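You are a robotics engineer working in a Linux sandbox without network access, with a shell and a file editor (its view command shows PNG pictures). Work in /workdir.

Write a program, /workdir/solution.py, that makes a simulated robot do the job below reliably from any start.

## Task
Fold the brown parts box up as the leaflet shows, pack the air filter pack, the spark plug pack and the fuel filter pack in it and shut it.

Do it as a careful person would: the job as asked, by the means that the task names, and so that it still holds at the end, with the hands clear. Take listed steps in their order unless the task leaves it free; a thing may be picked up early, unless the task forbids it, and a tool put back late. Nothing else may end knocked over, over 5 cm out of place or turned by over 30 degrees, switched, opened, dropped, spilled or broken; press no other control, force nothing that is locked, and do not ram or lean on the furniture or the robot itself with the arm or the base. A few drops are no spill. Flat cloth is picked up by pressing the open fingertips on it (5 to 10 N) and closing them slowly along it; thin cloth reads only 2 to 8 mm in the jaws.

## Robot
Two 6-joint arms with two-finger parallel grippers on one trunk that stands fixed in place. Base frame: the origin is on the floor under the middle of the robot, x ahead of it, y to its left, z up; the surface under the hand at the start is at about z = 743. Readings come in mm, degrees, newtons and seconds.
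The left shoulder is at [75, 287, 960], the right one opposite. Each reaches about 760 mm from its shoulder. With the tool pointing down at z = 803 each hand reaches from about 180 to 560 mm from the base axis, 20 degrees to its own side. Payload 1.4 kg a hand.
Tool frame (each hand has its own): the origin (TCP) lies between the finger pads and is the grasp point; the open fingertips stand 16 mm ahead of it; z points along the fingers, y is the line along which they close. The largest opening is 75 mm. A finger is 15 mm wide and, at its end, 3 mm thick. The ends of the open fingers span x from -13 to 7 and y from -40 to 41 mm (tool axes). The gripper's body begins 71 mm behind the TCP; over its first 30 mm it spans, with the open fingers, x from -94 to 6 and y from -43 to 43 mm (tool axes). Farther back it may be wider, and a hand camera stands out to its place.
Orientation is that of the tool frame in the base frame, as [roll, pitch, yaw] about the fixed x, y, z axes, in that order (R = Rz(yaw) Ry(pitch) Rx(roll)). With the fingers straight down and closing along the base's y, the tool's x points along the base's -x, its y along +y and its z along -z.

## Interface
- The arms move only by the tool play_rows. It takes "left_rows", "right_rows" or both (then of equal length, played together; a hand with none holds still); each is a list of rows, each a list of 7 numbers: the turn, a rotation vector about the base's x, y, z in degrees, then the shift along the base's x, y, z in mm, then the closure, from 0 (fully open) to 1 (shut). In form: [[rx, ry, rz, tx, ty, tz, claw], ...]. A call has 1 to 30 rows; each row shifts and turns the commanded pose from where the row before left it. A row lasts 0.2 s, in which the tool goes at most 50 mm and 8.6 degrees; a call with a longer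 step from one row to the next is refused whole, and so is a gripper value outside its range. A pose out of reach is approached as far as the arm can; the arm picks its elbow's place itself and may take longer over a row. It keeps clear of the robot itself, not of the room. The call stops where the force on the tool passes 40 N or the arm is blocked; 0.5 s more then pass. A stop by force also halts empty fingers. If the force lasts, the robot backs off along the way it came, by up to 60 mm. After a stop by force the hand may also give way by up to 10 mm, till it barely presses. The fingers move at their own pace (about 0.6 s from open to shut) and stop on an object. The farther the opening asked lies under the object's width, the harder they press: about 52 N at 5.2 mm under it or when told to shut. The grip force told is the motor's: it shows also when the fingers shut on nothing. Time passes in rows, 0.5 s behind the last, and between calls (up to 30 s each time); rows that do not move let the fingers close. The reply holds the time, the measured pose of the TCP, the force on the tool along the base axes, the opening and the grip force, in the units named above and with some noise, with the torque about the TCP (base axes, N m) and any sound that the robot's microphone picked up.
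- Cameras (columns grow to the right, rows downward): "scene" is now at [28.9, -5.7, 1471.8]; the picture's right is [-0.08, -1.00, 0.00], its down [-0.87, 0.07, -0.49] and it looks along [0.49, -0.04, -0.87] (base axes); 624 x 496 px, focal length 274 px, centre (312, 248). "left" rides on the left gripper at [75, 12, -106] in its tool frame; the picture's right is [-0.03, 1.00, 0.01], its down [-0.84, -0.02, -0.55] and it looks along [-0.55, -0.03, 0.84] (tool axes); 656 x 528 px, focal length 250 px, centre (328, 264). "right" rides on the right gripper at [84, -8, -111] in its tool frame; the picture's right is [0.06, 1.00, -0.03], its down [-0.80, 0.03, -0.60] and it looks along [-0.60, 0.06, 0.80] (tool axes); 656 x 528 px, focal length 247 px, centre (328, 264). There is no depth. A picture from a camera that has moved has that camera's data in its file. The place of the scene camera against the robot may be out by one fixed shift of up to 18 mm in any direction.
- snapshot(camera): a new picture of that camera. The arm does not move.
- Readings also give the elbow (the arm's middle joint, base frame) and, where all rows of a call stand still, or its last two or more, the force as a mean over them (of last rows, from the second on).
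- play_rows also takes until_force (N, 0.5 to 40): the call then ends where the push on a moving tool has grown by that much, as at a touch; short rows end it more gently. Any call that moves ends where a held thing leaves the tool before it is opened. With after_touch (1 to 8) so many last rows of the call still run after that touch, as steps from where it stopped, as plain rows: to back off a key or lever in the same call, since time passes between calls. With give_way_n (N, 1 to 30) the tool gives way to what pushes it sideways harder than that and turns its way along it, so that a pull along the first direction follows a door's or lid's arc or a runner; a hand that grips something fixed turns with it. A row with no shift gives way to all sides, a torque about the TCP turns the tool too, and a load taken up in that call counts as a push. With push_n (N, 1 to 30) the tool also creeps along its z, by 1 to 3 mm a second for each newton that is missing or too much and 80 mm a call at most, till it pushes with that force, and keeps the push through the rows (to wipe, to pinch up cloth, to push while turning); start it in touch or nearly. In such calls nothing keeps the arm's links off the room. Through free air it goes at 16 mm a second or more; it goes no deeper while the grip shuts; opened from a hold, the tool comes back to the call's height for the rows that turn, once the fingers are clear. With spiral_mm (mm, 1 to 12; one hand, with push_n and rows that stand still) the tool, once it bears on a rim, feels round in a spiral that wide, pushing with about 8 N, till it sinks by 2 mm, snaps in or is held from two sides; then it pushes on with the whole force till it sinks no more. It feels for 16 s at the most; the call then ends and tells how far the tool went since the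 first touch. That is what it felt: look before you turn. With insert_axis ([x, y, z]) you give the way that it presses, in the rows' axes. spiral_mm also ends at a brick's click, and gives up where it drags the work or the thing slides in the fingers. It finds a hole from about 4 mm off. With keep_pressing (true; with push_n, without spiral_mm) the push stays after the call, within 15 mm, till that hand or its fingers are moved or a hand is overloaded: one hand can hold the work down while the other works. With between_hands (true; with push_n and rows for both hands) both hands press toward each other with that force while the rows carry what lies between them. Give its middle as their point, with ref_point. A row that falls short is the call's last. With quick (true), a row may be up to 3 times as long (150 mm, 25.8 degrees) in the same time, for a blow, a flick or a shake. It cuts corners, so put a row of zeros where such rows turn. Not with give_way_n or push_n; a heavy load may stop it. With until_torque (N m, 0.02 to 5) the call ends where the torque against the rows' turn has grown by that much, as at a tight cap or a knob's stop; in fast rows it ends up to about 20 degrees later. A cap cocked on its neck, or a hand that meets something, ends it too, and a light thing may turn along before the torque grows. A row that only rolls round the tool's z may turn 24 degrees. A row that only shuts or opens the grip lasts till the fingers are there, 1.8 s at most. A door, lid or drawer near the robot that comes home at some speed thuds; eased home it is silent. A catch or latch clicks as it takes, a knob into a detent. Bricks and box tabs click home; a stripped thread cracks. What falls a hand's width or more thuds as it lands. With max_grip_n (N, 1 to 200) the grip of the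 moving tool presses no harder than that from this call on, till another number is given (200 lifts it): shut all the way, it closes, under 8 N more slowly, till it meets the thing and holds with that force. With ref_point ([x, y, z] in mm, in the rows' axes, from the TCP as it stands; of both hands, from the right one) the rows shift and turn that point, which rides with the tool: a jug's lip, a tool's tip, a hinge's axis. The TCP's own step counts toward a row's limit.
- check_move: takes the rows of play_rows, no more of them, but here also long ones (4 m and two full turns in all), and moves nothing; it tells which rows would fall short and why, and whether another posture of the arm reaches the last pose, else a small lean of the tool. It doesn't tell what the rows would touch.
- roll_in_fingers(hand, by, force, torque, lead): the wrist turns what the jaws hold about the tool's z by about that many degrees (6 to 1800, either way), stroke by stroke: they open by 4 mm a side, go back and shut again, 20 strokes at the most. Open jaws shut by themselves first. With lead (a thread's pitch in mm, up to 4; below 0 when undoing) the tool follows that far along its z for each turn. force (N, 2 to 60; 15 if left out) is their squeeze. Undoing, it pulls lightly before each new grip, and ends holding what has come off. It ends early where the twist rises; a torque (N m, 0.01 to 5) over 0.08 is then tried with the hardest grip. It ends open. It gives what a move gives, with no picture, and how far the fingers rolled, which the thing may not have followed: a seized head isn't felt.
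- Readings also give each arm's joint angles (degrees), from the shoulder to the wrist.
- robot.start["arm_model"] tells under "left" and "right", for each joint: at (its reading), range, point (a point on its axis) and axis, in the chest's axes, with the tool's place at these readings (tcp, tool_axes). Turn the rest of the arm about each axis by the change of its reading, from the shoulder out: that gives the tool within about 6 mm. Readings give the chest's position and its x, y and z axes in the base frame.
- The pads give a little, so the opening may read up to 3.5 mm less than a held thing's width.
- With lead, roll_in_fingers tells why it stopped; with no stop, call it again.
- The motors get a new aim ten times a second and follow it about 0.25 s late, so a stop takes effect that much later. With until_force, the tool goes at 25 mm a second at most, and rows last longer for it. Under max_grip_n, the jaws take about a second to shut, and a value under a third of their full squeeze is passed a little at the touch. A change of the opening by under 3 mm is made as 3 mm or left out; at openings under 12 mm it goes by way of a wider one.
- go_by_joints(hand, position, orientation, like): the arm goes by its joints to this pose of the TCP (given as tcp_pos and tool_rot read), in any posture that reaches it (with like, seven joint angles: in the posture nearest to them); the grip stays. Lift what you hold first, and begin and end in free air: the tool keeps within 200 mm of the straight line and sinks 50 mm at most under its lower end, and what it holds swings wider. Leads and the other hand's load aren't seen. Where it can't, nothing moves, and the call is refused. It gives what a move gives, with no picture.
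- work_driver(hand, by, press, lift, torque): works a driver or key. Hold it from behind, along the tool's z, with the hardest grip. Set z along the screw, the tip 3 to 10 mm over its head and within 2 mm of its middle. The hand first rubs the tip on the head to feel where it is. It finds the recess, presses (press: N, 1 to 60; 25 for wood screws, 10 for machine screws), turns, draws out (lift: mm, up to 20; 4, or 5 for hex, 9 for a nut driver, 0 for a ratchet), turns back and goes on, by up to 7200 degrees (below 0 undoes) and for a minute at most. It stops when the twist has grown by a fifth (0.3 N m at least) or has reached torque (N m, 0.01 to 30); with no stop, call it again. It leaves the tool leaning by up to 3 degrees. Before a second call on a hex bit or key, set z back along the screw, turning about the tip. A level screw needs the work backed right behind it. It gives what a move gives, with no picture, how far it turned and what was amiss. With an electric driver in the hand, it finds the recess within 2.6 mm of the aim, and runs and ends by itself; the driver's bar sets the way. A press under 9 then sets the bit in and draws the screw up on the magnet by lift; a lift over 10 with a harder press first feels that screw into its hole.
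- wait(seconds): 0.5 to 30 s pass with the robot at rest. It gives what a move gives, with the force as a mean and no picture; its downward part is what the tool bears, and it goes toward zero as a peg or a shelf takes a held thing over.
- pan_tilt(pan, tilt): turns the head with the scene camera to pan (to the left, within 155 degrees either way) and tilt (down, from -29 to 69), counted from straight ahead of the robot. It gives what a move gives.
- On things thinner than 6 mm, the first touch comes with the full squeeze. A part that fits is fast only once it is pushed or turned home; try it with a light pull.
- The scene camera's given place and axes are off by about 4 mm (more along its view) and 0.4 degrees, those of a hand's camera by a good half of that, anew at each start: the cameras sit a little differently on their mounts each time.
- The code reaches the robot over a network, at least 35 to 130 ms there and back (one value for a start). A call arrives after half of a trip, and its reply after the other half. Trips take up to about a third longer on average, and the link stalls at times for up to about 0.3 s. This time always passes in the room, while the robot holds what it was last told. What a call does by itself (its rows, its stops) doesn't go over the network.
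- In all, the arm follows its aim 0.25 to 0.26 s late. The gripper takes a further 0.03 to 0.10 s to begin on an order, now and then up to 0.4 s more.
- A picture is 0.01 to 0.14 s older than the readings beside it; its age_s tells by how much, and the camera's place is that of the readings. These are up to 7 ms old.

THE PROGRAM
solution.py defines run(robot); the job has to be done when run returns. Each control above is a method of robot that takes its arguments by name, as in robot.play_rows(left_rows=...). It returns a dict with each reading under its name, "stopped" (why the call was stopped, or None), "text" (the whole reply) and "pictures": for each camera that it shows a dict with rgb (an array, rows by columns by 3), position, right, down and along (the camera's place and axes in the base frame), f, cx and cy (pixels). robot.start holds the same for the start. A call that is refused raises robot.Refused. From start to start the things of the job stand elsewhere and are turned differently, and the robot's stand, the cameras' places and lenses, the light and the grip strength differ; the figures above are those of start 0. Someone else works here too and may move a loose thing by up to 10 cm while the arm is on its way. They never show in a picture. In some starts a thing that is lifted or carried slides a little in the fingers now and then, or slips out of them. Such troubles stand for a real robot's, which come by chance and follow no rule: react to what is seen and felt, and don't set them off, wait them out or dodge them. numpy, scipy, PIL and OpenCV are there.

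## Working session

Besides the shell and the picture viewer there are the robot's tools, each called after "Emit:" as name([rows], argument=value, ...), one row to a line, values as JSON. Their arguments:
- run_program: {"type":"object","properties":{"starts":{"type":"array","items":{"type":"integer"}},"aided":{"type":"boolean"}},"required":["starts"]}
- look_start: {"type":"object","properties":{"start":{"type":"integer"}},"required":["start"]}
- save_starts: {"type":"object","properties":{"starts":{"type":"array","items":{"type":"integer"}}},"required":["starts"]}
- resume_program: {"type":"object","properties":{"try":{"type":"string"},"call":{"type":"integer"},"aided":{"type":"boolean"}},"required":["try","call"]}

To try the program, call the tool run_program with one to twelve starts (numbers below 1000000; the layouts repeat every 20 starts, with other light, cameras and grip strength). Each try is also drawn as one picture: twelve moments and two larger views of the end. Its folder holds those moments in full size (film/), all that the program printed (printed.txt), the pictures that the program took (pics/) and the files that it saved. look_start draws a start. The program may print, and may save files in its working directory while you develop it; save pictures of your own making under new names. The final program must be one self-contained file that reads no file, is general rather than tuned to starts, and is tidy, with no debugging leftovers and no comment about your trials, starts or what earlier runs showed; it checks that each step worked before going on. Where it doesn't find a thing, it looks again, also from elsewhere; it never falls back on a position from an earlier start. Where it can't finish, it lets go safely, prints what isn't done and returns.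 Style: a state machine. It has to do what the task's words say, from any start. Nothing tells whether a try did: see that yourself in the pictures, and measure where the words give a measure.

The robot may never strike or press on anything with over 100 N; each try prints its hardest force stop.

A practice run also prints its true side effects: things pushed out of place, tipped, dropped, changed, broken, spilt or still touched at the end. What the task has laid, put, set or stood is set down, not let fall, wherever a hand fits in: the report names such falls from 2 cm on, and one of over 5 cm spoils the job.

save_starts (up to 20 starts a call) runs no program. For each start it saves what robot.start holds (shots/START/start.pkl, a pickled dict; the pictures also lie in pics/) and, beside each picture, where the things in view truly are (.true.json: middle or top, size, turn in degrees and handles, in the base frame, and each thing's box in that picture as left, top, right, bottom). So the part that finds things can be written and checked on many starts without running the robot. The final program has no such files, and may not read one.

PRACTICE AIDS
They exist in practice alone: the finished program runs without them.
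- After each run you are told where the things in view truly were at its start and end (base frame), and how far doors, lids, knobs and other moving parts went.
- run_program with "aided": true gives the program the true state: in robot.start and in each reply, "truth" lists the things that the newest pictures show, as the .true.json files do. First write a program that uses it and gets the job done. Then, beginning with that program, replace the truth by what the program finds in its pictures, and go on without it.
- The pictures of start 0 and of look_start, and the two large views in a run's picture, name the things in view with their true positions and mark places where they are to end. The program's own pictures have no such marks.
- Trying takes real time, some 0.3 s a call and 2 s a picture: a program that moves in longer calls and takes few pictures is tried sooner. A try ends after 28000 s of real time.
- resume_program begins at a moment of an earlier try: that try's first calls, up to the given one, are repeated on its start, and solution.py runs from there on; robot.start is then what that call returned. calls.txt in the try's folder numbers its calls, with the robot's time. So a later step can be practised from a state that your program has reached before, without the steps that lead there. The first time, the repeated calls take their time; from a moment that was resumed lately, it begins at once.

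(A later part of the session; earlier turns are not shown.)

```bash
cd /workdir && cat src/model.py src/work.py
```

```text
# ---- The box as a chain of flat panels (mm; x across, y toward the lid, z up, origin mid-floor) ----

THICK = 2.8


def _mirror(points, sx, sy):
    return [(x * sx, y * sy) for x, y in points]


def _both_sides(half):
    return half + _mirror(half, -1, 1)[::-1]


def _panels():
    """name: (parent, point on the crease, outward direction, outline in the flat blank)."""
    table = {"floor": (None, (0, 0), (0, 0), _both_sides([(96.5, -81.5), (96.5, 81.5)]))}
    table["front"] = ("floor", (0, -81.5), (0, -1), _both_sides([(97.8, -81.5), (97.8, -134.5)]))
    table["rim"] = ("front", (0, -134.5), (0, -1), _both_sides([(93, -134.5), (93, -141.5)]))
    table["inner"] = ("rim", (0, -141.5), (0, -1), _both_sides([(93, -141.5), (91, -193.5)]))
    table["back"] = ("floor", (0, 81.5), (0, 1), _both_sides([(97.8, 81.5), (97.8, 135)]))
    table["lid"] = ("back", (0, 135), (0, 1), _both_sides([(92, 135), (92, 288.5)]))
    table["flap"] = ("lid", (0, 288.5), (0, 1), _both_sides([(88, 288.5), (77, 333.5)]))
    ear = [(99.5, 78.5), (99.5, 138), (137, 138), (147.5, 119), (147.5, 78.5)]
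    wing = [(91.5, 282), (137.5, 264), (137.5, 190), (128, 170), (115, 152), (105, 143), (91.5, 139)]
    for s, tag in ((1, "+"), (-1, "-")):
        side = [(96.5, -78.5), (149.5, -78.5), (149.5, 78.5), (96.5, 78.5)]
        table["side" + tag] = ("floor", (96.5 * s, 0), (s, 0), _mirror(side, s, 1))
        table["fear" + tag] = ("side" + tag, (0, -78.5), (0, -1), _mirror(ear, s, -1))
        table["bear" + tag] = ("side" + tag, (0, 78.5), (0, 1), _mirror(ear, s, 1))
        table["wing" + tag] = ("lid", (91.5 * s, 0), (s, 0), _mirror(wing, s, 1))
    return table


PANELS = _panels()
NAMES = list(PANELS)


def panel_poses(angles):
    """Each panel's map from flat-blank to box coordinates, for these fold angles."""
    out = {}
    for name, (parent, point, away, _) in PANELS.items():
        if parent is None:
            out[name] = np.eye(4)
        else:
            axis = np.array([away[1], -away[0], 0.0])
            out[name] = out[parent] @ turn_about(np.array([*point, 0.0]), axis, angles.get(name, 0.0))
    return out


def stacked_poses(angles):
    return np.array(list(panel_poses(angles).values()))


# ---- The workplace ----

BENCH_Z = 742.0
SAFE = 120.0         # fingertip height over the card at which the hands travel
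PARKED = (250, 420, 970)
DRAG_FLEX = 3.0      # how far a dragged fingertip trails its readings
WORK_POSES = [(396, -85, 0)] + [(x, y, yaw) for x in range(380, 409, 4) for y in range(-125, -44, 10) for yaw in range(-6, 7, 2)]
FAR_STANDS = ((-45, (15, 10), (0, (10, 100), 170)), (-10, (25, 0), (40, (-110, 200), 120)))
NEAR_STANDS = ((-45, (15, 10), (0, (10, 100), 150)), (-90, (0, 10), (100, (-80, 80), 70)),
               (0, (10, 0), (-30, (-110, 140), 80)), (-90, (0, 25), (-100, (-30, 30), 60)))


def hand_frame(yaw=0.0, lean=(0.0, 0.0)):
    """Tool orientation: turned by yaw about the vertical, then its fingers swung toward +x and +y by lean."""
    return rot([lean[1], -lean[0], 0]) @ rz(yaw) @ DOWN


def open_finger(R, toward, opening=OPENING):
    """Tip of the open finger that lies toward this direction."""
    return np.array([3.0, np.sign(R[:, 1] @ toward) * opening / 2, 16.0])


def set_of(angle):
    """The angle to which a crease springs back from a fold."""
    return max(0.0, 0.54 * (angle - 9))


def panel_length(name):
    """How far a panel reaches from its crease."""
    _, point, away, outline = PANELS[name]
    return float(((np.array(outline) - point) @ away).max())


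class Crease:
    """Polar coordinates about a panel's crease, in the box frame."""

    def __init__(self, name, angles, along=0.0):
        parent, point, away, _ = PANELS[name]
        T = panel_poses(angles)[parent]
        self.origin = apply(T, [*(np.array(point) + along * np.abs(away[::-1])), 0])
        self.out, self.up = T[:3, :3] @ [*away, 0], T[:3, 2]

    def radial(self, angle):
        return self.out * np.cos(np.radians(angle)) + self.up * np.sin(np.radians(angle))

    def tangent(self, angle):
        return self.radial(angle + 90)

    def point(self, angle, radius, off=THICK / 2):
        """A point on the panel's outer face."""
        return self.origin + radius * self.radial(angle) - off * self.tangent(angle)

    def polar(self, p, off=THICK / 2):
        a, b = (p - self.origin) @ self.out, (p - self.origin) @ self.up
        radius = np.hypot(a, b)
        return (np.degrees(np.arctan2(b, a) + off / radius) + 90) % 360 - 90, radius


class Stance:
    """How a hand stands to a panel that it pushes with the finger lying toward the given direction."""

    def __init__(self, R, toward, radius, width=OPENING, press=0.0, lift=0.0):
        self.R, self.radius, self.width, self.press, self.lift = R, radius, width, press, lift
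        self.finger = open_finger(R, toward, width)


class Workplace:
    """The two hands at the box. The box frame has x away from the robot and y toward the lid."""

    def __init__(self, robot):
        self.rig = Rig(robot)
        self.arm = self.rig.arm
        self.scene_fix = np.zeros(6)
        self.bench, self.tint = None, USUAL_TINT
        self.box = pose([0, 0, BENCH_Z])
        self.angles = dict.fromkeys(NAMES[1:], 0.0)
        self.flip = np.eye(3)            # mirrors the tool where the box frame is a mirrored one
        self.fore, self.aft = "right", "left"

    def set_box(self, place):
        mirrored = np.cos(np.radians(place[3])) < 0
        self.box = flat_pose(place) @ np.diag([-1.0 if mirrored else 1.0, 1, 1, 1])
        self.flip = np.diag([1.0, -1.0 if mirrored else 1.0, 1.0])
        self.fore, self.aft = ("left", "right") if mirrored else ("right", "left")

    @staticmethod
    def place_of(box):
        return np.r_[box[:3, 3], np.degrees(np.arctan2(-box[0, 1], box[1, 1]))]

    def before_robot(self, x, y, yaw):
        """A box frame before the robot, with y and yaw counted toward the lid's side."""
        return np.diag([1.0, self.flip[1, 1], 1, 1]) @ flat_pose([x, y, self.box[2, 3], yaw])

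    def other(self, hand):
        return self.aft if hand == self.fore else self.fore

    def end(self, hand):
        """The way along the box's y that this hand's shoulder lies."""
        return -1 if hand == self.fore else 1

    def across(self, hand, lean_x=0.0, lean_in=0.0):
        """Orientation with the jaws across the box and the camera toward the hand's shoulder."""
        return hand_frame(-90 * self.end(hand), (lean_x, -lean_in * self.end(hand)))

    def way(self, p, R, local=TIP, push=None, claw=None, frame=None, **more):
        """A way point given in the box frame."""
        B = self.box if frame is None else frame
        A, local = B[:3, :3], self.flip @ local
        return Way(tool_at(apply(B, p), A @ R @ self.flip, local), claw, None if push is None else A @ push, local, **more)

    def tip(self, hand, local=TIP):
        return apply(inv(self.box) @ self.arm[hand].true_pose(), self.flip @ local)

    # Moving about

    def leaning(self, hand, T):
        """The pose, leaned as far as it takes to reach it."""
        arm = self.arm[hand]
        return next((P for P in arm.leans(T, TIP, 40) if arm.solve_anew(P) is not None), T)

    def rise(self, hand, height=SAFE):
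        T = self.arm[hand].goal()
        lack = self.box[2, 3] + height - apply(T, TIP)[2]
        if lack > 1:
            self.rig.move(hand, [Way(T), Way(self.leaning(hand, pose(UP * lack) @ T), exact=False)])

    def fly(self, hand, T, claw=None):
        q = self.arm[hand].solve_anew(T)
        if q is None:
            raise Trouble(f"the {hand} hand cannot reach {np.round(T[:3, 3])}")
        if not self.rig.play({hand: self.rig.joint_track(hand, q, claw)}) and self.rig.stopped:
            raise Trouble(f"the {hand} hand was stopped on its way: {self.rig.stopped}")
        self.arm[hand].trim()

    def hover(self, hand, p, R, local=TIP, claw=None, height=40.0, safe=SAFE):
        """Takes the hand up, over and down to stand above a point."""
        self.rise(hand, safe)
        self.fly(hand, self.leaning(hand, self.way([p[0], p[1], max(safe, p[2] + height)], R, local).T), claw)
        down = [self.way(p + UP * height, R, local, exact=False), Way(rows=1)]
        if self.rig.move(hand, down) and self.arm[hand].trim(8.0):
            note("trimmed", hand)
            self.rig.move(hand, down)

    def park(self, *hands, claw=None, safe=SAFE, spot=PARKED):
        tracks = {}
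        for hand in hands:
            arm = self.arm[hand]
            q = arm.solve_anew(pose(np.multiply(spot, (1, arm.side, 1)), DOWN))
            if np.abs(q - arm.q).max() > 4 or claw not in (None, arm.claw):
                self.rise(hand, safe)
                tracks[hand] = self.rig.joint_track(hand, q, claw)
        if tracks and self.rig.play(tracks):
            for hand in tracks:
                self.arm[hand].trim(10.0)

    def hold(self, hand, xy, R, force=25.0):
        """Presses the shut fingers on a flat panel."""
        p = np.array([*xy, THICK / 2])
        self.hover(hand, p, R, claw=1.0, height=45.0)
        for share in (1.0, 0.8, 0.6):
            if self.rig.move(hand, [self.way(p + UP * 6, R), self.way(p - UP * 2, R, rows=2), self.way(p, R, push=-UP * force * share)]):
                break
        note("hold", hand, self.tip(hand) - p, self.arm[hand].force)
        if not -28 < self.tip(hand)[2] < 10:
            raise Trouble("the holding finger does not rest on the card")

    def let_go(self, hand):
        """Eases a press off and lifts the hand a little."""
        T = self.arm[hand].goal()
        self.rig.move(hand, [Way(T), Way(pose(UP * 30) @ T, step=6, exact=False)])

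    def withdraw(self, hand):
        """Lets go of whatever the hand presses or pinches and takes it clear."""
        arm = self.arm[hand]
        if self.tip(hand)[2] < SAFE + 60:
            self.rig.move(hand, [Way(arm.true_pose(), exact=False), Way(claw=max(0.0, 1 - (arm.width + 20) / OPENING)), Way(rows=3)], max_grip_n=200)
            self.let_go(hand)
        self.park(hand)

    def steer(self, hand, steps, lag=np.zeros(3)):
        """Takes a fingertip through (point, orientation, fingertip, closure) steps, making up for how far it yields."""
        for p, R, local, claw in steps:
            self.rig.move(hand, [self.way(p + lag, R, local, claw=claw, step=10, rows=2)])
            lag = np.clip(lag + 0.8 * (p - self.tip(hand, local)), -15, 15)
        return lag

    # Looking

    def look(self, camera):
        view = self.rig.look(camera)
        view.fix, view.bench, view.tint = self.scene_fix, self.bench, self.tint
        for hand in set(HANDS) - {camera}:
            view.hide(self.arm[hand])
        return view

    def look_around(self):
        """Pictures of the head camera, one way after the other, and then again with the hands elsewhere."""
        for spot in (PARKED, (300, 170, 1010)):
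            self.park(*HANDS, spot=spot)
            for pan, tilt in ((0, 62), (35, 62), (-35, 62), (0, 48), (70, 62), (-70, 62)):
                self.rig.take(self.rig.robot.pan_tilt(pan=pan, tilt=tilt))
                yield self.look("scene")

    def look_beside(self):
        """Pictures of the hands' cameras of those parts of the bench that the robot's body hides from its head."""
        for spot in (PARKED, (90, 530, 970)):
            self.park(*HANDS, spot=spot)
            self.rig.rest()
            yield from map(self.look, HANDS)

    def fit(self, view, slid, loose, guess):
        """Fits the box's place, the hand's errors and the loose fold angles to a picture; gives the share that fits, and these."""
        base, start = view.arm.base_offset if view.arm else np.zeros(6), {**self.angles, **guess}

        def model(x):
            angles = {**start, **{n: start[n] + d for n, d in zip(loose, x[9:])}}
            return self.box @ pose([x[0], x[1], 0], rz(x[2])), base + x[3:9], angles

        def poses(x):
            box, offset, angles = model(x)
            return inv(view.camera(offset)) @ box @ stacked_poses(angles)

        sigma = np.r_[slid, slid, slid / 2.5, 2 * WANDER_SIGMA, [8.0] * len(loose)]
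        x = np.zeros(len(sigma))
        for reach in ((24, 16, 10, 5, 3) if view.arm else (9, 6, 4, 3, 3))[0 if slid > 4 else 2:]:
            matches, sought = match_edges(view, poses(x), reach)
            x, e = gauss_newton(lambda x: misses(view, poses(x), matches), x, 0, sigma, max(0.6, reach / 5))
        return (np.abs(e) < 1.2).sum() / max(sought, 40), *model(x)

    def locate(self, view, slid=3.0, loose=(), guesses=({},)):
        """Takes over the best fit from some first guesses, if it is good; gives its share."""
        share, box, offset, angles = max((self.fit(view, slid, loose, guess) for guess in guesses), key=lambda fit: fit[0])
        note("locate", view.name, round(share, 2), (inv(self.box) @ box)[:2, 3], {n: round(angles[n]) for n in loose})
        if share > 0.45:
            self.box, self.angles = box, angles
            if view.arm:
                view.arm.offset = offset
        return share

    def sight_box(self, hand, slid=3.0, loose=(), guesses=({},)):
        """Makes sure of the box's place just before a hand works on it; gives the picture."""
        view, unsure = self.look(hand), [name for name, angle in self.angles.items() if 0 < angle < 45 or name in loose]
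        share = self.locate(view, slid, loose, guesses)
        if share < 0.55 and max(share, self.locate(view, 8.0, unsure, guesses)) < 0.35:
            raise Trouble("the box is not where it was")
        return view

    def sight_panel(self, hand, name):
        """The same, together with the angle of a panel that may or may not have stayed up."""
        self.sight_box(hand, 5.0, [name], [{name: 2.0}, {name: max(20.0, self.angles[name])}])

    def evidence(self, view, changes):
        """How well the edges of some panels show in a picture if they stand at these angles."""
        poses = inv(view.camera()) @ self.box @ stacked_poses({**self.angles, **changes})
        return edge_evidence(view, poses, [NAMES.index(name) for name in changes])

    def judge(self, view, ranges):
        """The fold angles, out of a range for each of some panels, that fit a picture best."""
        choices = [dict(zip(ranges, angles)) for angles in itertools.product(*ranges.values())]
        edges = np.array([self.evidence(view, choice) for choice in choices])
        regions = region_costs(view, self.box, [{**self.angles, **choice} for choice in choices])
        return choices[np.argmax(0.15 * edges - 100 * regions)]

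    def confirm(self, hand, name):
        """Looks, if need be a second time from elsewhere, whether a panel has stayed where it was folded to."""
        angles = np.arange(-45.0 * ("ear" in name), 121, 5)
        off = angles - self.angles[name]
        for again in (False, True):
            if again:
                self.rise(hand, SAFE + 60)
            view = self.sight_box(hand, loose=[PANELS[name][0]] * ("ear" in name))
            edges = np.array([self.evidence(view, {name: angle}) for angle in angles])
            note("confirm", name, round(edges[abs(off - 4) <= 17].max(), 1), round(edges[off < -35].max(), 1))
            if edges[abs(off - 4) <= 17].max() > edges[off < -35].max() / 2 - 1.5:
                return
        self.angles[name] = angles[edges.argmax()]
        raise Trouble(f"the panel {name} stands at {self.angles[name]:.0f} degrees")

    def find_box(self):
        """Finds the box with the head camera; gives the picture."""
        known, folded = self.place_of(self.box), any(self.angles.values())

        def fitting(place):
            self.set_box(place)
            return self.fit(view, 7.0, (), {})[0]

        for view in self.look_around():
            found, share = find_blank(view, known[2], self.angles, known[3], 30 if folded else 180)
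            note("blank", found, share)
            self.set_box(max(known, found, key=fitting) if folded else found)
            if share > 0.25 and (self.locate(view, 7.0) > 0.45 if self.bench else Survey(self.arm, found, self.scene_fix).add(view)):
                return view
            self.set_box(known)
        raise Trouble("the box is not to be seen")

    def calibrate(self, view, frame, stands):
        """Finds the hands' and cameras' errors from pictures of the flat blank, beginning with the head camera's."""
        survey = Survey(self.arm, self.place_of(self.box), self.scene_fix)
        survey.add(view)
        self.tint = bench_tint(view, inv(view.camera(mount=survey.scene)) @ flat_pose(survey.place) @ FLAT)
        note("tint", self.tint * 10)
        for hand in (self.aft, self.fore):
            e, seen = self.end(hand), 0
            for yaw, lean, (x, y, z) in stands:
                self.fly(hand, self.leaning(hand, self.way((x, y[e > 0], z), hand_frame(yaw * e, (lean[0], -lean[1] * e)), frame=frame).T), 0.0)
                self.rig.rest()
                seen += survey.add(self.look(hand))
            self.park(hand)
            note("calibrate", hand, seen, self.arm[hand].offset, self.arm[hand].mount, survey.place)
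            if seen < len(stands) / 2:
                raise Trouble(f"the {hand} camera does not see the box where it was")
        self.scene_fix = survey.scene
        self.set_box(survey.place)

    # Sliding the card

    def choose_work_pose(self):
        """The pose in both hands' reach at which the bench bears the box, nothing is in the way and no edge to be pried lies on the bench's edge."""
        pried = np.array([[-149.5, -20, 0], [-137.5, 235, 0], [-25, -193.5, 0], [0, 333.5, 0]])
        borne = np.array([[-80, -20, 0], [-70, 235, 0], [-15, -125, 0], [0, 265, 0]])
        swept = np.vstack([OUTLINE[::6] + 15 * OUTWARD[::6], [[130, 400, 0], [130, -270, 0], [60, 400, 0]]])

        def cost(place):
            B = self.before_robot(*place)
            return (np.linalg.norm((np.array(place) - WORK_POSES[0]) * [1, 0.3, 2]) + 1.5 * np.maximum(0, 20 - abs(self.bench.depth(apply(B, pried)) - 5)).sum()
                    + 6 * max(0, 16 - self.bench.depth(apply(B, borne)).min()) + 3 * max(0, 12 - self.bench.room(apply(B, swept)).min()))

        return self.before_robot(*min(WORK_POSES, key=cost))

    def on_the_way(self, goal, t):
        """The box frame part way to a goal, turning about the blank's middle."""
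        middle = pose([0, 70, 0])
        return self.box @ middle @ between(np.eye(4), inv(self.box @ middle) @ goal @ middle, t) @ inv(middle)

    def drag_spot(self, hand, frames):
        """A spot on the card and an orientation with which this hand can follow it through the frames."""
        level = self.before_robot(0, 0, 0)
        rows = (255, 220, 190) if hand == self.aft else (-165, -110, -45)
        places = [(x, y) for x in (0, -60, 60, -115) for y in rows if abs(x) < 90 or y > -130]
        for lean in (20, 5, -12, 32):
            for x, y in [(0, max(rows[1], -10))] if any(self.angles.values()) else places:
                R, spots = self.across(hand, lean, 15), np.array([apply(B, [x, y, THICK / 2]) for B in frames])
                ways = [self.way(apply(inv(level), p) + d, R, frame=level) for p in spots for d in ((20, -20 * self.end(hand), 0), (-25, 0, 45))]
                if self.bench.depth(spots).min() > 20 and all(self.arm[hand].solve_anew(w.T) is not None for w in ways):
                    return (x, y), self.box[:3, :3].T @ level[:3, :3] @ R
        return None

    def slide(self, goal, press, hands=HANDS):
        """Drags the card toward a new pose under pressing fingertips; the one with the shorter way presses less, or it would brake."""
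        for part in (1.0, 0.5, 0.25):
            grips = {hand: self.drag_spot(hand, [self.on_the_way(goal, t * part) for t in (0, 0.5, 1)]) for hand in hands}
            if all(grips.values()):
                break
        else:
            raise Trouble("the box lies out of reach")
        spots = {hand: np.array([*grips[hand][0], THICK / 2]) for hand in hands}

        def spot(hand, t):
            return apply(inv(self.box) @ self.on_the_way(goal, t * part), spots[hand])

        length = {hand: np.linalg.norm(spot(hand, 1) - spots[hand]) for hand in hands}
        heading = {hand: (spot(hand, 1) - spots[hand]) / max(length[hand], 8.0) for hand in hands}
        force = {hand: 4 + (press - 4) * length[hand] / max(length.values()) for hand in hands}
        drag = {hand: 0.42 * force[hand] * heading[hand] for hand in hands}
        note("slide", part, [g[0] for g in grips.values()])
        for hand in hands:
            self.hold(hand, *grips[hand], force[hand])
            spots[hand] = self.tip(hand)
        legs = int(max(length.values()) / 40) + 1
        for shares in np.split(np.linspace(0, 1, 4 * legs + 1)[1:], legs) + [(1, 1)] * 3:
            self.rig.play({hand: self.rig.track(hand, [self.way(spot(hand, t), grips[hand][1], push=drag[hand] - UP * force[hand], exact=False)
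                                                       for t in shares]) for hand in hands})
            for hand in hands:
                drag[hand] += 0.09 * (spot(hand, shares[-1]) + DRAG_FLEX * heading[hand] - self.tip(hand)) * LEVEL
                drag[hand] /= max(1.0, np.linalg.norm(drag[hand]) / (0.9 * force[hand]))
        note("slid", *[(heading[h] * length[h])[:2] for h in hands], *[d[:2] for d in drag.values()], *[(spot(h, 1) - self.tip(h))[:2] for h in hands], *[self.arm[h].force for h in hands])
        for hand in hands:
            p, R = self.tip(hand) * LEVEL + UP * THICK / 2, grips[hand][1]
            self.rig.move(hand, [self.way(p, R, push=-UP * force[hand], rows=2, exact=False), self.way(p, R), self.way(p + UP * 45, R, exact=False)])
```

```bash
cd /workdir && cat src/fold.py
```

```text
# ---- Folding ----

FRONT_WALL = np.array([0, -78.0, 28.0])
PIN = 27.0           # force with which a finger pins the card
PRIED = 10.0         # angle from which a fingertip fits under a panel


def sign_of(name):
    return {"+": 1, "-": -1}.get(name[-1], 0)


def lid_lifting(a):
    return Stance(hand_frame(0, (0, -38)), (0, -1, 0), np.interp(a, (10, 50, 90), (197, 190, 172)), 0.0)


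def lid_closing(a):
    return Stance(hand_frame(0, (0, -36)), (0, -1, 0), min(116, 53 / np.sin(np.radians(max(a, 1)))), np.interp(a, (5, 25), (0, OPENING)))


class Folder(Workplace):
    """The folding moves."""

    def pry(self, name, hand, along, tilt=36.0):
        """Gives a flat panel its first set: one finger pins its parent while the other lifts its edge, briskly, before that creeps off."""
        crease, arm = Crease(name, self.angles, along), self.arm[hand]
        spot = crease.origin + crease.out * (panel_length(name) / 2 + 34.5 - OPENING) + UP * THICK / 2

        def R(a):
            return hand_frame(0, crease.out[:2] * a) @ DOWN @ upright

        def pin(a, width, down, lift, **more):
            way = self.way(spot, R(a), open_finger(R(0), -crease.out, width), -UP * down, **more)
            way.also = (self.flip @ open_finger(R(0), crease.out, width), self.box[:3, :3] @ crease.tangent(a) * lift)
            return way

        for lean in range(0, 19, 3):
            upright = self.across(hand, 0, lean) if sign_of(name) else hand_frame(0, (lean, 0))
            if arm.solve_anew(pose([6, 0, 0]) @ pin(-2.5, OPENING, 0, 0).T) is not None:
                break
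        finger = open_finger(R(0), -crease.out)
        self.hover(hand, spot, R(0), finger, claw=0.0)
        self.sight_box(hand)
        for rows, outer, grip in ((5, 6, 20), (5, 6, 20), (3, 10, 24), (5, 10, 20), (2, 10, 24), (5, 6, 20)):
            self.rig.move(hand, [self.way(spot + UP * 9, R(-2.5), finger), pin(-2.5, OPENING, 0, 0, rows=3)])
            self.rig.move(hand, [pin(-2.5, OPENING, PIN - 2 - outer, -4 - outer, rows=3)])
            self.rig.move(hand, [pin(-2.5, OPENING - 10, PIN + 6 - outer, -outer, claw=0.4, rows=n) for n in (1, 6)], max_grip_n=grip)
            note("pry", lean, arm.width, end="")
            steps = [pin(a, arm.width - a ** 2 / 200, PIN, min(a, 5.0), exact=False) for a in np.linspace(0, tilt, rows + 1)]
            self.rig.play({hand: [self.rig.track(hand, [step])[-1] for step in steps]}, quick=rows < 5)
            note("", arm.width, end="")
            self.rig.move(hand, [pin(tilt - 4, OPENING, PIN - 5, 2, claw=0.0, exact=False), pin(5, OPENING, 10, 0, exact=False), pin(5, OPENING, 0, 0),
                                 self.way(spot + UP * 40, R(0), finger, exact=False), Way(rows=1)], max_grip_n=200)
            self.sight_panel(hand, name)
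            note(" saw", round(self.angles[name]), end=" ")
            note.truth(self, hand)
            if self.angles[name] >= PRIED:
                return self.rise(hand)
        raise Trouble(f"the edge of the panel {name} does not stay up")

    def on_arc(self, crease, stance, angle, force=0.0, behind=5.0, wider=0.0, **more):
        s = stance(angle)
        push = crease.tangent(angle - behind) * force - crease.radial(angle - behind) * s.press
        return self.way(crease.point(angle, s.radius + wider) + UP * s.lift, s.R, s.finger, push, 1 - s.width / OPENING, **more)

    def crank(self, hand, crease, stance, stop, force=1.5, most=16.0, stride=16.0):
        """Pushes a panel round its crease, with as much force as it asks for; gives the finger's angle and the force, none if it slipped off."""
        angle, wider = crease.polar(self.tip(hand, stance(0).finger))[0], 0.0
        for _ in range(36):
            aim = min(angle + stride, stop + 4)
            s = stance(aim)
            self.rig.move(hand, [self.on_arc(crease, stance, aim, force, max(5.0, 0.6 * (aim - angle)), wider, rows=2)])
            angle, radius = crease.polar(self.tip(hand, s.finger))
            wider = float(np.clip(wider + 0.6 * (s.radius - 2 - radius), 0, 14 * (s.press == 0)))
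            note("%.0f/%.0f/%.0f" % (angle, force, radius - s.radius), end="")
            if angle > aim + 35:
                return angle, 0.0
            if angle > stop - 2 or force >= most:
                break
            force = float(np.clip(force + np.clip(0.15 * (aim - angle - 3), -1.5, 2.0), 0.0, most))
        note()
        return angle, force

    def overfold(self, name, hand, along, stop, most):
        """Folds a pried panel over its parent and lets it spring back."""
        crease, length, s = Crease(name, self.angles, along), panel_length(name), sign_of(name)

        def stance(a):
            radius, press = length - 11 * np.sin(np.radians(np.clip(a + 10, 0, 90))), np.interp(a, (25, 60), (3, 0))
            if s == 0:
                return Stance(hand_frame(0, (0, -np.interp(a, (60, 150), (36, 20)))), -crease.out, radius, 0.0, press)
            scoop = 22 if name == "wing-" else 10
            R = self.across(hand, -s * np.interp(a, (0, 30, 55, 100), (10, scoop, scoop, 7)), np.interp(a, (40, 120), (18, 28)))
            return Stance(R, crease.out, radius - ("wing" in name) * np.interp(a, (110, 150), (0, 5)), OPENING, press)

        outset, edge = stance(0), crease.point(0, length * np.cos(np.radians(self.angles[name])))
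        self.hover(hand, edge + crease.out * 14, outset.R, outset.finger, 1 - outset.width / OPENING)
        self.sight_panel(hand, name)
        self.rig.move(hand, [self.way(edge + crease.out * 14 + UP * 6, outset.R, outset.finger, exact=False),
                             self.way(edge + crease.out * 8, outset.R, outset.finger, rows=2, exact=False),
                             self.way(edge, outset.R, outset.finger, -crease.out * 3, rows=3, exact=False)])
        angle, force = self.crank(hand, crease, stance, stop, 2.0, most)
        note.truth(self, hand)
        self.rig.move(hand, [self.on_arc(crease, stance, a, min(force, 6) * max(0, a - 80) / 100) for a in np.arange(angle - 8, 85 if "wing" in name else 60, -10)])
        self.rise(hand)
        if force < 1:
            self.angles[name] = 6.0
            raise Trouble(f"the finger has missed the panel {name}")
        self.angles[name] = set_of(min(angle + 10, 176))
        if angle < stop - 18:
            self.angles[name] = min(self.angles[name], 45.0)
            raise Trouble(f"the panel {name} has stuck at {angle:.0f} degrees")

    def fold_side(self, name):
        s = sign_of(name)
        hand, holder = (self.fore, self.aft)[::s]
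        self.park(hand)
        self.hold(holder, (-45 * s, 40 * s), self.across(holder, 15 if s > 0 else -8, 35), PIN)
        self.overfold(name, hand, -55 * s, 158.0 if s > 0 else 148.0, 16.0)
        self.angles.update({"fear" + name[-1]: -12.0, "bear" + name[-1]: -12.0})
        self.spread(name, hand, 112)
        self.park(hand)
        self.let_go(holder)

    def spread(self, side, hand, reach):
        """Leans a side outward a little, so that its ears swing clear of the floor."""
        s, y = sign_of(side), 55 * self.end(hand)
        R = self.across(hand, 10 * s, 26)
        self.hover(hand, np.array([68 * s, y, 38]), R, claw=1.0)
        self.rig.move(hand, [self.way((x * s, y, z), R, step=10, rows=2) for x, z in ((68, 38), (reach, 150 - reach), (reach, 150 - reach), (88, 40), (88, 70))])
        self.angles[side] = 73.0

    def fold_ear(self, name, hand, stop):
        """Leads an ear round by its lower edge, far enough that it stays square to its side, and stands that side up."""
        s, e, side = sign_of(name), self.end(hand), "side" + name[-1]
        crease = Crease(name, {side: 90}, s * (96.5 + 11))

        def stance(a):
            R = self.across(hand, -s * np.interp(a, (50, 120), (9, 0)), 26)
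            return Stance(R, (s, 0, 0), np.interp(a, (20, 90, 160), (48, 35, 40)), lift=np.interp(a, (10, 80, 150), (0, 8, 3)))

        outset = stance(0)
        self.hover(hand, crease.point(-70, outset.radius), outset.R, outset.finger, claw=0.0, height=65)
        self.sight_box(hand, loose=(side, name))
        self.rig.move(hand, [self.on_arc(crease, stance, a, step=20, exact=False) for a in (-70, -55, -40)])
        angle, _ = self.crank(hand, crease, stance, stop, 1.0, 6.0)
        note.truth(self, hand)
        self.angles[name] = set_of(angle + 10)
        R = self.across(hand, 3 * s, 26)
        nudge = ((122, 100, 25), (122, 62, 30), (95, 62, 30), (104, 62, 30), (106, 62, 70))
        self.rig.move(hand, [self.on_arc(crease, stance, a) for a in (135, 115, 95, 70, 45, 15) if a < angle]
                      + [self.way((s * x, e * y, z), R, outset.finger, step=15) for x, y, z in nudge])
        self.angles[side] = 86.0
        self.rise(hand)
        if angle < stop - 25:
            self.spread(side, hand, 118)
            raise Trouble(f"the ear {name} has stuck at {angle:.0f} degrees")
        self.confirm(hand, name)

    def raise_front(self):
        """Scoops the inner wall into the jaws, lifts the front wall by it and moves the grip down past the wall's narrow top."""
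        hand, wall, inner = self.fore, Crease("front", {}), Crease("inner", self.angles)
        front, rim = self.angles["front"], self.angles["rim"]

        def scooping(a):
            return Stance(hand_frame(0, (0, 36)), (0, -1, 0), np.interp(a, (0, 50), (50, 41)), 40.0, np.interp(a, (25, 50), (2, 0)))

        def pinched(front, depth, force=0.0, **more):
            slope = max(front, 54)
            p = apply(panel_poses({"front": front, "inner": slope - front})["inner"], [0, depth - 193.5, 0])
            return self.way(p, hand_frame(0, (0, 90 - slope)), push=wall.tangent(front) * force, **more)

        outset, edge = scooping(0), inner.point(self.angles["inner"], 52) - UP * 16
        edge[2] = max(edge[2], 0)
        self.hover(hand, edge - (0, 16, 0), outset.R, outset.finger, 1 - outset.width / OPENING)
        self.sight_panel(hand, "inner")
        self.rig.move(hand, [self.way(edge - (0, 16, -2), outset.R, outset.finger), self.way(edge + (0, 6, 0), outset.R, outset.finger, (0, 2, 0), rows=3)])
        self.crank(hand, inner, scooping, 52 - front - rim, 1.0, 8.0, 12.0)
        self.rig.move(hand, [pinched(front, 38, claw=0.75, step=10), Way(claw=1.0), Way(rows=3)], max_grip_n=200)
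        note("pinch", self.arm[hand].width, self.tip(hand), end="")
        note.truth(self, hand)
        if self.arm[hand].width < 1:
            raise Trouble("the inner wall is not between the fingers")
        self.rig.move(hand, [pinched(a, 38, 4.5, rows=2) for a in np.linspace(front, 90, 7)[1:]])
        note("carried", self.arm[hand].width, np.array(wall.polar(self.tip(hand), 0)), end="")
        note.truth(self, hand)
        self.rig.move(hand, [pinched(75, 38, 2.0), pinched(60, 38), pinched(48, 38), Way(claw=0.25), Way(rows=4), pinched(48, 64, step=10), Way(rows=2)])
        note("slid", self.arm[hand].width, np.array(wall.polar(self.tip(hand), 0)), end="")
        note.truth(self, hand)
        self.angles.update(front=48.0, inner=20.0)

    def crease_rim(self):
        """Folds the wall's top over a fingertip; the jaws hold the weaker crease beside it straight."""
        hand, wall = self.fore, Crease("front", {})

        def pinched(front, rim, **more):
            return self.way(wall.point(front, np.interp(rim, (50, 90), (49, 52)), 0), hand_frame(0, (0, 90 - front - rim)), **more)

        self.rig.move(hand, [pinched(50, 4), Way(claw=1.0, rows=4), Way(rows=3)])
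        note("pinch", self.arm[hand].width, np.array(wall.polar(self.tip(hand), 0)), end="")
        note.truth(self, hand)
        force, angle = 5.0, 50.0
        for front, rim in [(45, 15), (40, 30), (35, 45), (30, 60), (25, 75), (20, 88)] + [(16, 100)] * 5:
            self.rig.move(hand, [pinched(front, rim, push=-wall.tangent(angle) * force, rows=3)])
            angle = wall.polar(self.tip(hand), 0)[0]
            note("rim", rim, round(force), self.arm[hand].width, np.array(wall.polar(self.tip(hand), 0)), end="")
            note.truth(self, hand)
            force = float(np.clip(force + np.clip(0.3 * (angle - front), -3, 4), 0, 24))
            if rim + front - angle > 94:
                break
        if self.arm[hand].width < 1:
            raise Trouble("the top of the front wall has slipped out of the fingers")
        self.rig.move(hand, [pinched(40, 55), Way(claw=0.6, rows=3), self.way(wall.point(40, 53) + (0, 15, 75), hand_frame())])
        self.angles.update(front=40.0, rim=47.0, inner=15.0)

    def roll_front(self):
        """Rolls the inner wall down over the ears with one finger while the other stands the front wall up."""
        hand, roll = self.fore, Crease("rim", {"front": 90})
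        roll.origin = roll.origin + (0, 3.5, 2.5)

        def rolling(a):
            lean = np.interp(a, (60, 90, 160), (40, 28, 0))
            R, p = hand_frame(0, (0, lean)), roll.point(a, 43)
            width = (p[1] + 83.5) / np.cos(np.radians(lean))
            push = (0, np.interp(a, (70, 115), (2.5, 0)), np.interp(a, (60, 115), (-1, -4)))
            return self.way(p, R, open_finger(R, (0, 1, 0), width), push, 1 - width / OPENING, rows=3)

        R = hand_frame(0, (0, 51))
        finger = open_finger(R, (0, 1, 0), 56)
        self.hover(hand, np.array([0, -150, 72.0]), R, finger, 1 - 56 / OPENING)
        lag = 0.0
        for y, z, force in ((-150, 73, 0), (-115, 75, 1), (-90, 79, 2), (-68, 80, 2.5), (-49, 80, 3)):
            self.rig.move(hand, [self.way((0, y, z + lag), R, finger, (0, force, 0), step=8)])
            lag = np.clip(lag + 0.8 * (z - self.tip(hand, finger)[2]), -8, 4)
            note("roll", y, self.tip(hand, finger), end="")
            note.truth(self, hand)
        for angles in ((70, 90), (115, 130, 145)):
            self.rig.move(hand, [rolling(a) for a in angles], max_grip_n=25)
            note("roll", angles, self.tip(hand), end="")
            note.truth(self, hand)
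        self.rig.move(hand, [self.way((0, -70, 9), hand_frame(), push=-UP * 3, rows=3)])
        for grip, lean in ((25, 0), (200, 0), (200, 8), (200, 16)):
            if self.arm[hand].width > 12 and self.tip(hand)[2] < 36:
                self.rig.move(hand, [self.way((0, -77, 10), hand_frame(0, (0, lean)), claw=1.0, rows=2), Way(rows=5)], max_grip_n=grip)
                note("pinch", self.arm[hand].width, self.tip(hand), end="")
                note.truth(self, hand)
        if not 4 < self.arm[hand].width < 14 or self.tip(hand)[2] > 30:
            raise Trouble("the front wall is not rolled up between the fingers")
        self.angles.update(dict.fromkeys(("front", "rim", "inner", "fear+", "fear-", "side+", "side-"), 90.0))

    def latch_front(self):
        """Rocks the pinched front wall until both its tabs have clicked into their slots."""
        hand = self.fore
        p = np.array([0, -77.0, max(14.0, self.tip(hand)[2])])
        for lean, down, grip in ((0, 20, 200), (-6, 20, 200), (-12, 20, 200), (-12, 20, 25), (-17, 22, 25)):
            if self.rig.clicks >= 2:
                break
            way = self.way(p, hand_frame(0, (0, lean)), claw=1.0, push=-UP * down, rows=3)
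            self.rig.move(hand, [way, way], max_grip_n=grip)
            note("latch", lean, self.arm[hand].width, self.tip(hand), self.rig.clicks)
        self.rig.move(hand, [self.way(p, hand_frame(), push=-UP * 8, rows=3), Way(claw=0.5, push=-UP * 4, rows=3), Way(rows=2)], max_grip_n=200)
        self.rise(hand)

    def press_down(self, hand, p, R, force):
        """Presses the shut fingers on a point; gives the height at which they come to rest."""
        self.rig.move(hand, [self.way(p + UP * 25, R), self.way(p, R, step=6), self.way(p, R, push=-UP * force, rows=3), self.way(p, R, push=-UP * force, rows=2)])
        height = self.tip(hand)[2]
        note("press", self.tip(hand))
        self.let_go(hand)
        return height

    def clamp(self):
        """Holds the tray by its front wall."""
        hand = self.fore
        self.hover(hand, FRONT_WALL, hand_frame(), claw=0.55, height=55)
        self.sight_box(hand)
        self.rig.move(hand, [self.way(FRONT_WALL, hand_frame(), step=15), Way(claw=1.0, rows=4), Way(rows=3),
                             self.way(FRONT_WALL, hand_frame(0, (0, -3)), push=-UP * 15)], max_grip_n=200)
        note("wall", self.arm[hand].width)
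        if not 4 < self.arm[hand].width < 14:
            raise Trouble("the front wall is not between the fingers")

    def unclamp(self):
        self.rig.move(self.fore, [self.way(FRONT_WALL, hand_frame()), Way(claw=0.55, rows=3), self.way(FRONT_WALL + UP * 55, hand_frame())])

    def turn_for_wing(self, name):
        """Drags the lid round a little if a wing lies too far out for an upright hand, or too near the bench's edge."""
        hand, s = self.aft, sign_of(name)
        pin, R = np.array([74 * s, 235, 0]), self.across(hand, -2.5 * s)

        def suits(turn):
            B = self.box @ pose(R=rz(turn))
            way = self.way(pin + (6, 0, 0), R, open_finger(R, (-s, 0, 0)), frame=B)
            return self.bench.depth(apply(B, pin)) > 11 and self.arm[hand].solve_anew(way.T) is not None

        for press in (15, 20):
            turn = first(turn for turn in sorted(range(-9, 10), key=abs) if suits(turn))
            note("turn", name, turn)
            if not turn:
                return
            self.slide(self.box @ pose(R=rz(turn + np.sign(turn))), press, (hand,))
            self.find_box()

    def fold_lid_panel(self, name):
        s = sign_of(name)
        self.park(self.aft)
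        self.hold(self.fore, (-40 * s, 160 if s else 170), self.across(self.fore, 5 + 8 * s, 32))
        self.overfold(name, self.aft, 255 * abs(s), 176.0 if s else 120.0, 9.0)
        if s:
            self.square_wing(name)
        self.let_go(self.fore)

    def sight_wing(self, name):
        """Measures how a folded wing has come to rest."""
        view = self.sight_box(self.aft, 5.0, [name], [{name: angle} for angle in (8.0, 85.0, 100.0)])
        clearest = max(np.arange(0.0, 111, 5), key=lambda angle: self.evidence(view, {name: angle}))
        note("clearest", clearest)
        if clearest < 25:
            self.angles[name] = 6.0
            raise Trouble(f"the finger has missed the panel {name}")
        if abs(clearest - self.angles[name]) > 15:
            self.angles[name] = clearest

    def square_wing(self, name):
        """Nudges a folded wing upright if it leans in over the lid."""
        hand, s = self.aft, sign_of(name)
        R, inside = self.across(hand, 8 * s, 26), np.array([62 * s, 235, 38])
        self.hover(hand, inside, R, claw=1.0)
        for reach in (86, 89, 91, 93):
            self.sight_wing(name)
            note.truth(self, hand)
            if self.angles[name] < 93:
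                break
            self.rig.move(hand, [self.way(p, R, step=8, rows=2) for p in (inside, (reach * s, 235, 38), (reach * s, 235, 38), inside, inside + UP * 40)] + [Way(rows=1)])
        self.rise(hand)

    def lift_lid(self):
        """Gives the back wall its first set by lifting the lid at its flap."""
        hand, back = self.aft, Crease("back", {})
        grasp = Crease("flap", {}).point(self.angles["flap"], 24, 0)

        def carried(a, lean=None, **more):
            return self.way(back.point(a, 206.5, 0), hand_frame(0, (0, min(a, 12) if lean is None else lean)), np.array([0, 0, 24.0]), **more)

        self.hover(hand, grasp, hand_frame(), claw=0.25)
        self.rig.move(hand, [self.way((*grasp[:2], 8), hand_frame()), carried(0, claw=1.0, rows=4), Way(rows=9)], max_grip_n=15)
        note("flap", self.arm[hand].width)
        self.rig.move(hand, [carried(a) for a in range(4, 53, 4)])
        held = self.arm[hand].width > 1
        note("flap", self.arm[hand].width)
        note.truth(self, self.fore)
        self.rig.move(hand, [carried(a) for a in range(46, 19, -6)] + [carried(18, 0), carried(18, 0, claw=0.6, rows=3)])
        self.rig.move(hand, [self.way((0, 255, 155), hand_frame())], max_grip_n=200)
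        if not held:
            raise Trouble("the flap has slipped out of the fingers")
        self.angles["back"] = 18.0

    def raise_back(self):
        """Folds the back wall up with a finger under the lid, and leaves that finger there."""
        hand, back, lid, R = self.aft, Crease("back", {}), Crease("lid", {"back": 90}), lid_lifting(0).R
        self.fly(hand, self.leaning(hand, self.way((0, 330, 150), R).T), 1.0)
        self.rig.move(hand, [self.way((0, 310, 8), R, exact=False), self.on_arc(back, lid_lifting, 2, rows=3)])
        self.crank(hand, back, lid_lifting, 95, 0.5, 5.0, 6.0)
        self.crank(hand, lid, lid_closing, max(24, self.angles["lid"] + 10), 1.5, 6.0, 7.0)
        note.truth(self, self.fore)
        self.rig.move(hand, [self.on_arc(back, lid_lifting, a) for a in (90, 80, 70, 60)])
        self.angles.update(back=52.0, lid=max(12.0, self.angles["lid"]))

    def swing_lid(self):
        """Swings the lid over; the front hand then takes it between its fingers and tucks the flap in."""
        hand, guide = self.aft, self.fore
        back, lid = Crease("back", {}), Crease("lid", {"back": 90})
        slope = hand_frame(0, (0, 45))

        def fork(a, radius, width, lean):
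            R = hand_frame(0, (0, lean))
            return lid.point(a, radius), R, open_finger(R, (0, 1, 0), width), 1 - width / OPENING

        self.rig.move(guide, [self.way((0, -100, 75), slope, claw=1.0), self.way((0, -95, 46), slope), self.way((0, -85.5, 45), slope, rows=2)])
        self.rig.move(hand, [self.on_arc(back, lid_lifting, a, 0.5) for a in range(65, 100, 5)]
                      + [self.on_arc(lid, lid_closing, a, 1.5) for a in range(18, 63, 4)])
        note.truth(self, guide)
        p, R, finger, claw = fork(44, 140, OPENING, 12)
        self.rig.move(guide, [self.way((0, -125, 55), slope), self.way((0, -130, 175), R), self.way(p + UP * 15, R, finger, claw=claw, rows=3)])
        lag = self.steer(guide, [fork(a, 140, OPENING, 8) for a in (56, 64, 67, 67)])
        self.rig.move(hand, [self.way((0, 85, 38), lid_closing(0).R, claw=1.0, rows=6)])
        lag = self.steer(guide, [fork(66, 141, 48, 8), fork(66, 130, 46, 12), fork(66, 118, 44, 18)] + [fork(65, r, 44, 20) for r in (109, 103, 103)], lag)
        note("lag", lag)
        note.truth(self, guide)
        lag = self.steer(guide, [fork(a, 103, 44, 20) for a in (70, 74, 77, 78)], lag)
        note("lag", lag)
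        note.truth(self, guide)
        self.steer(guide, [fork(79, 109, 60, 16), fork(79, 113, OPENING, 10)], lag * UP)
        note.truth(self, guide)
        self.let_go(hand)
        self.let_go(guide)
        self.angles.update(back=87, lid=84, flap=90)
```

```bash
cd /workdir && ls tmp | head -100; ls pics | head; ls runs | tail -30
```

```text
a.png
avg.py
b.png
ba.py
c.png
c1.py
c2.py
cm.py
col.py
col2.py
conf.py
drypack.py
edges.py
feas.py
fit14.pkl
flatfit.py
g59.py
ho.py
insp.py
k.py
ld.py
lib.py
lid.py
meas.py
mos.py
moved.py
near.py
ov.py
p93.py
p94.py
pc.py
pk.py
pk2.py
prv.py
r.py
st.py
sv.py
t.py
t1.py
t2.py
tips.py
top.py
top2.py
u.py
v.png
v.py
view_old.py
wv.py
094_start50
094_start51
094_start52
094_start54
094_start55
094_start57
094_start59
094_start82
094_start98
095_start59
096_start120
096_start121
096_start122
096_start123
096_start124
096_start125
096_start126
096_start127
096_start128
096_start129
096_start130
096_start131
097_start120
097_start126
097_start131
098_start131
099_start131
100_start120
101_start126
102_start126
```

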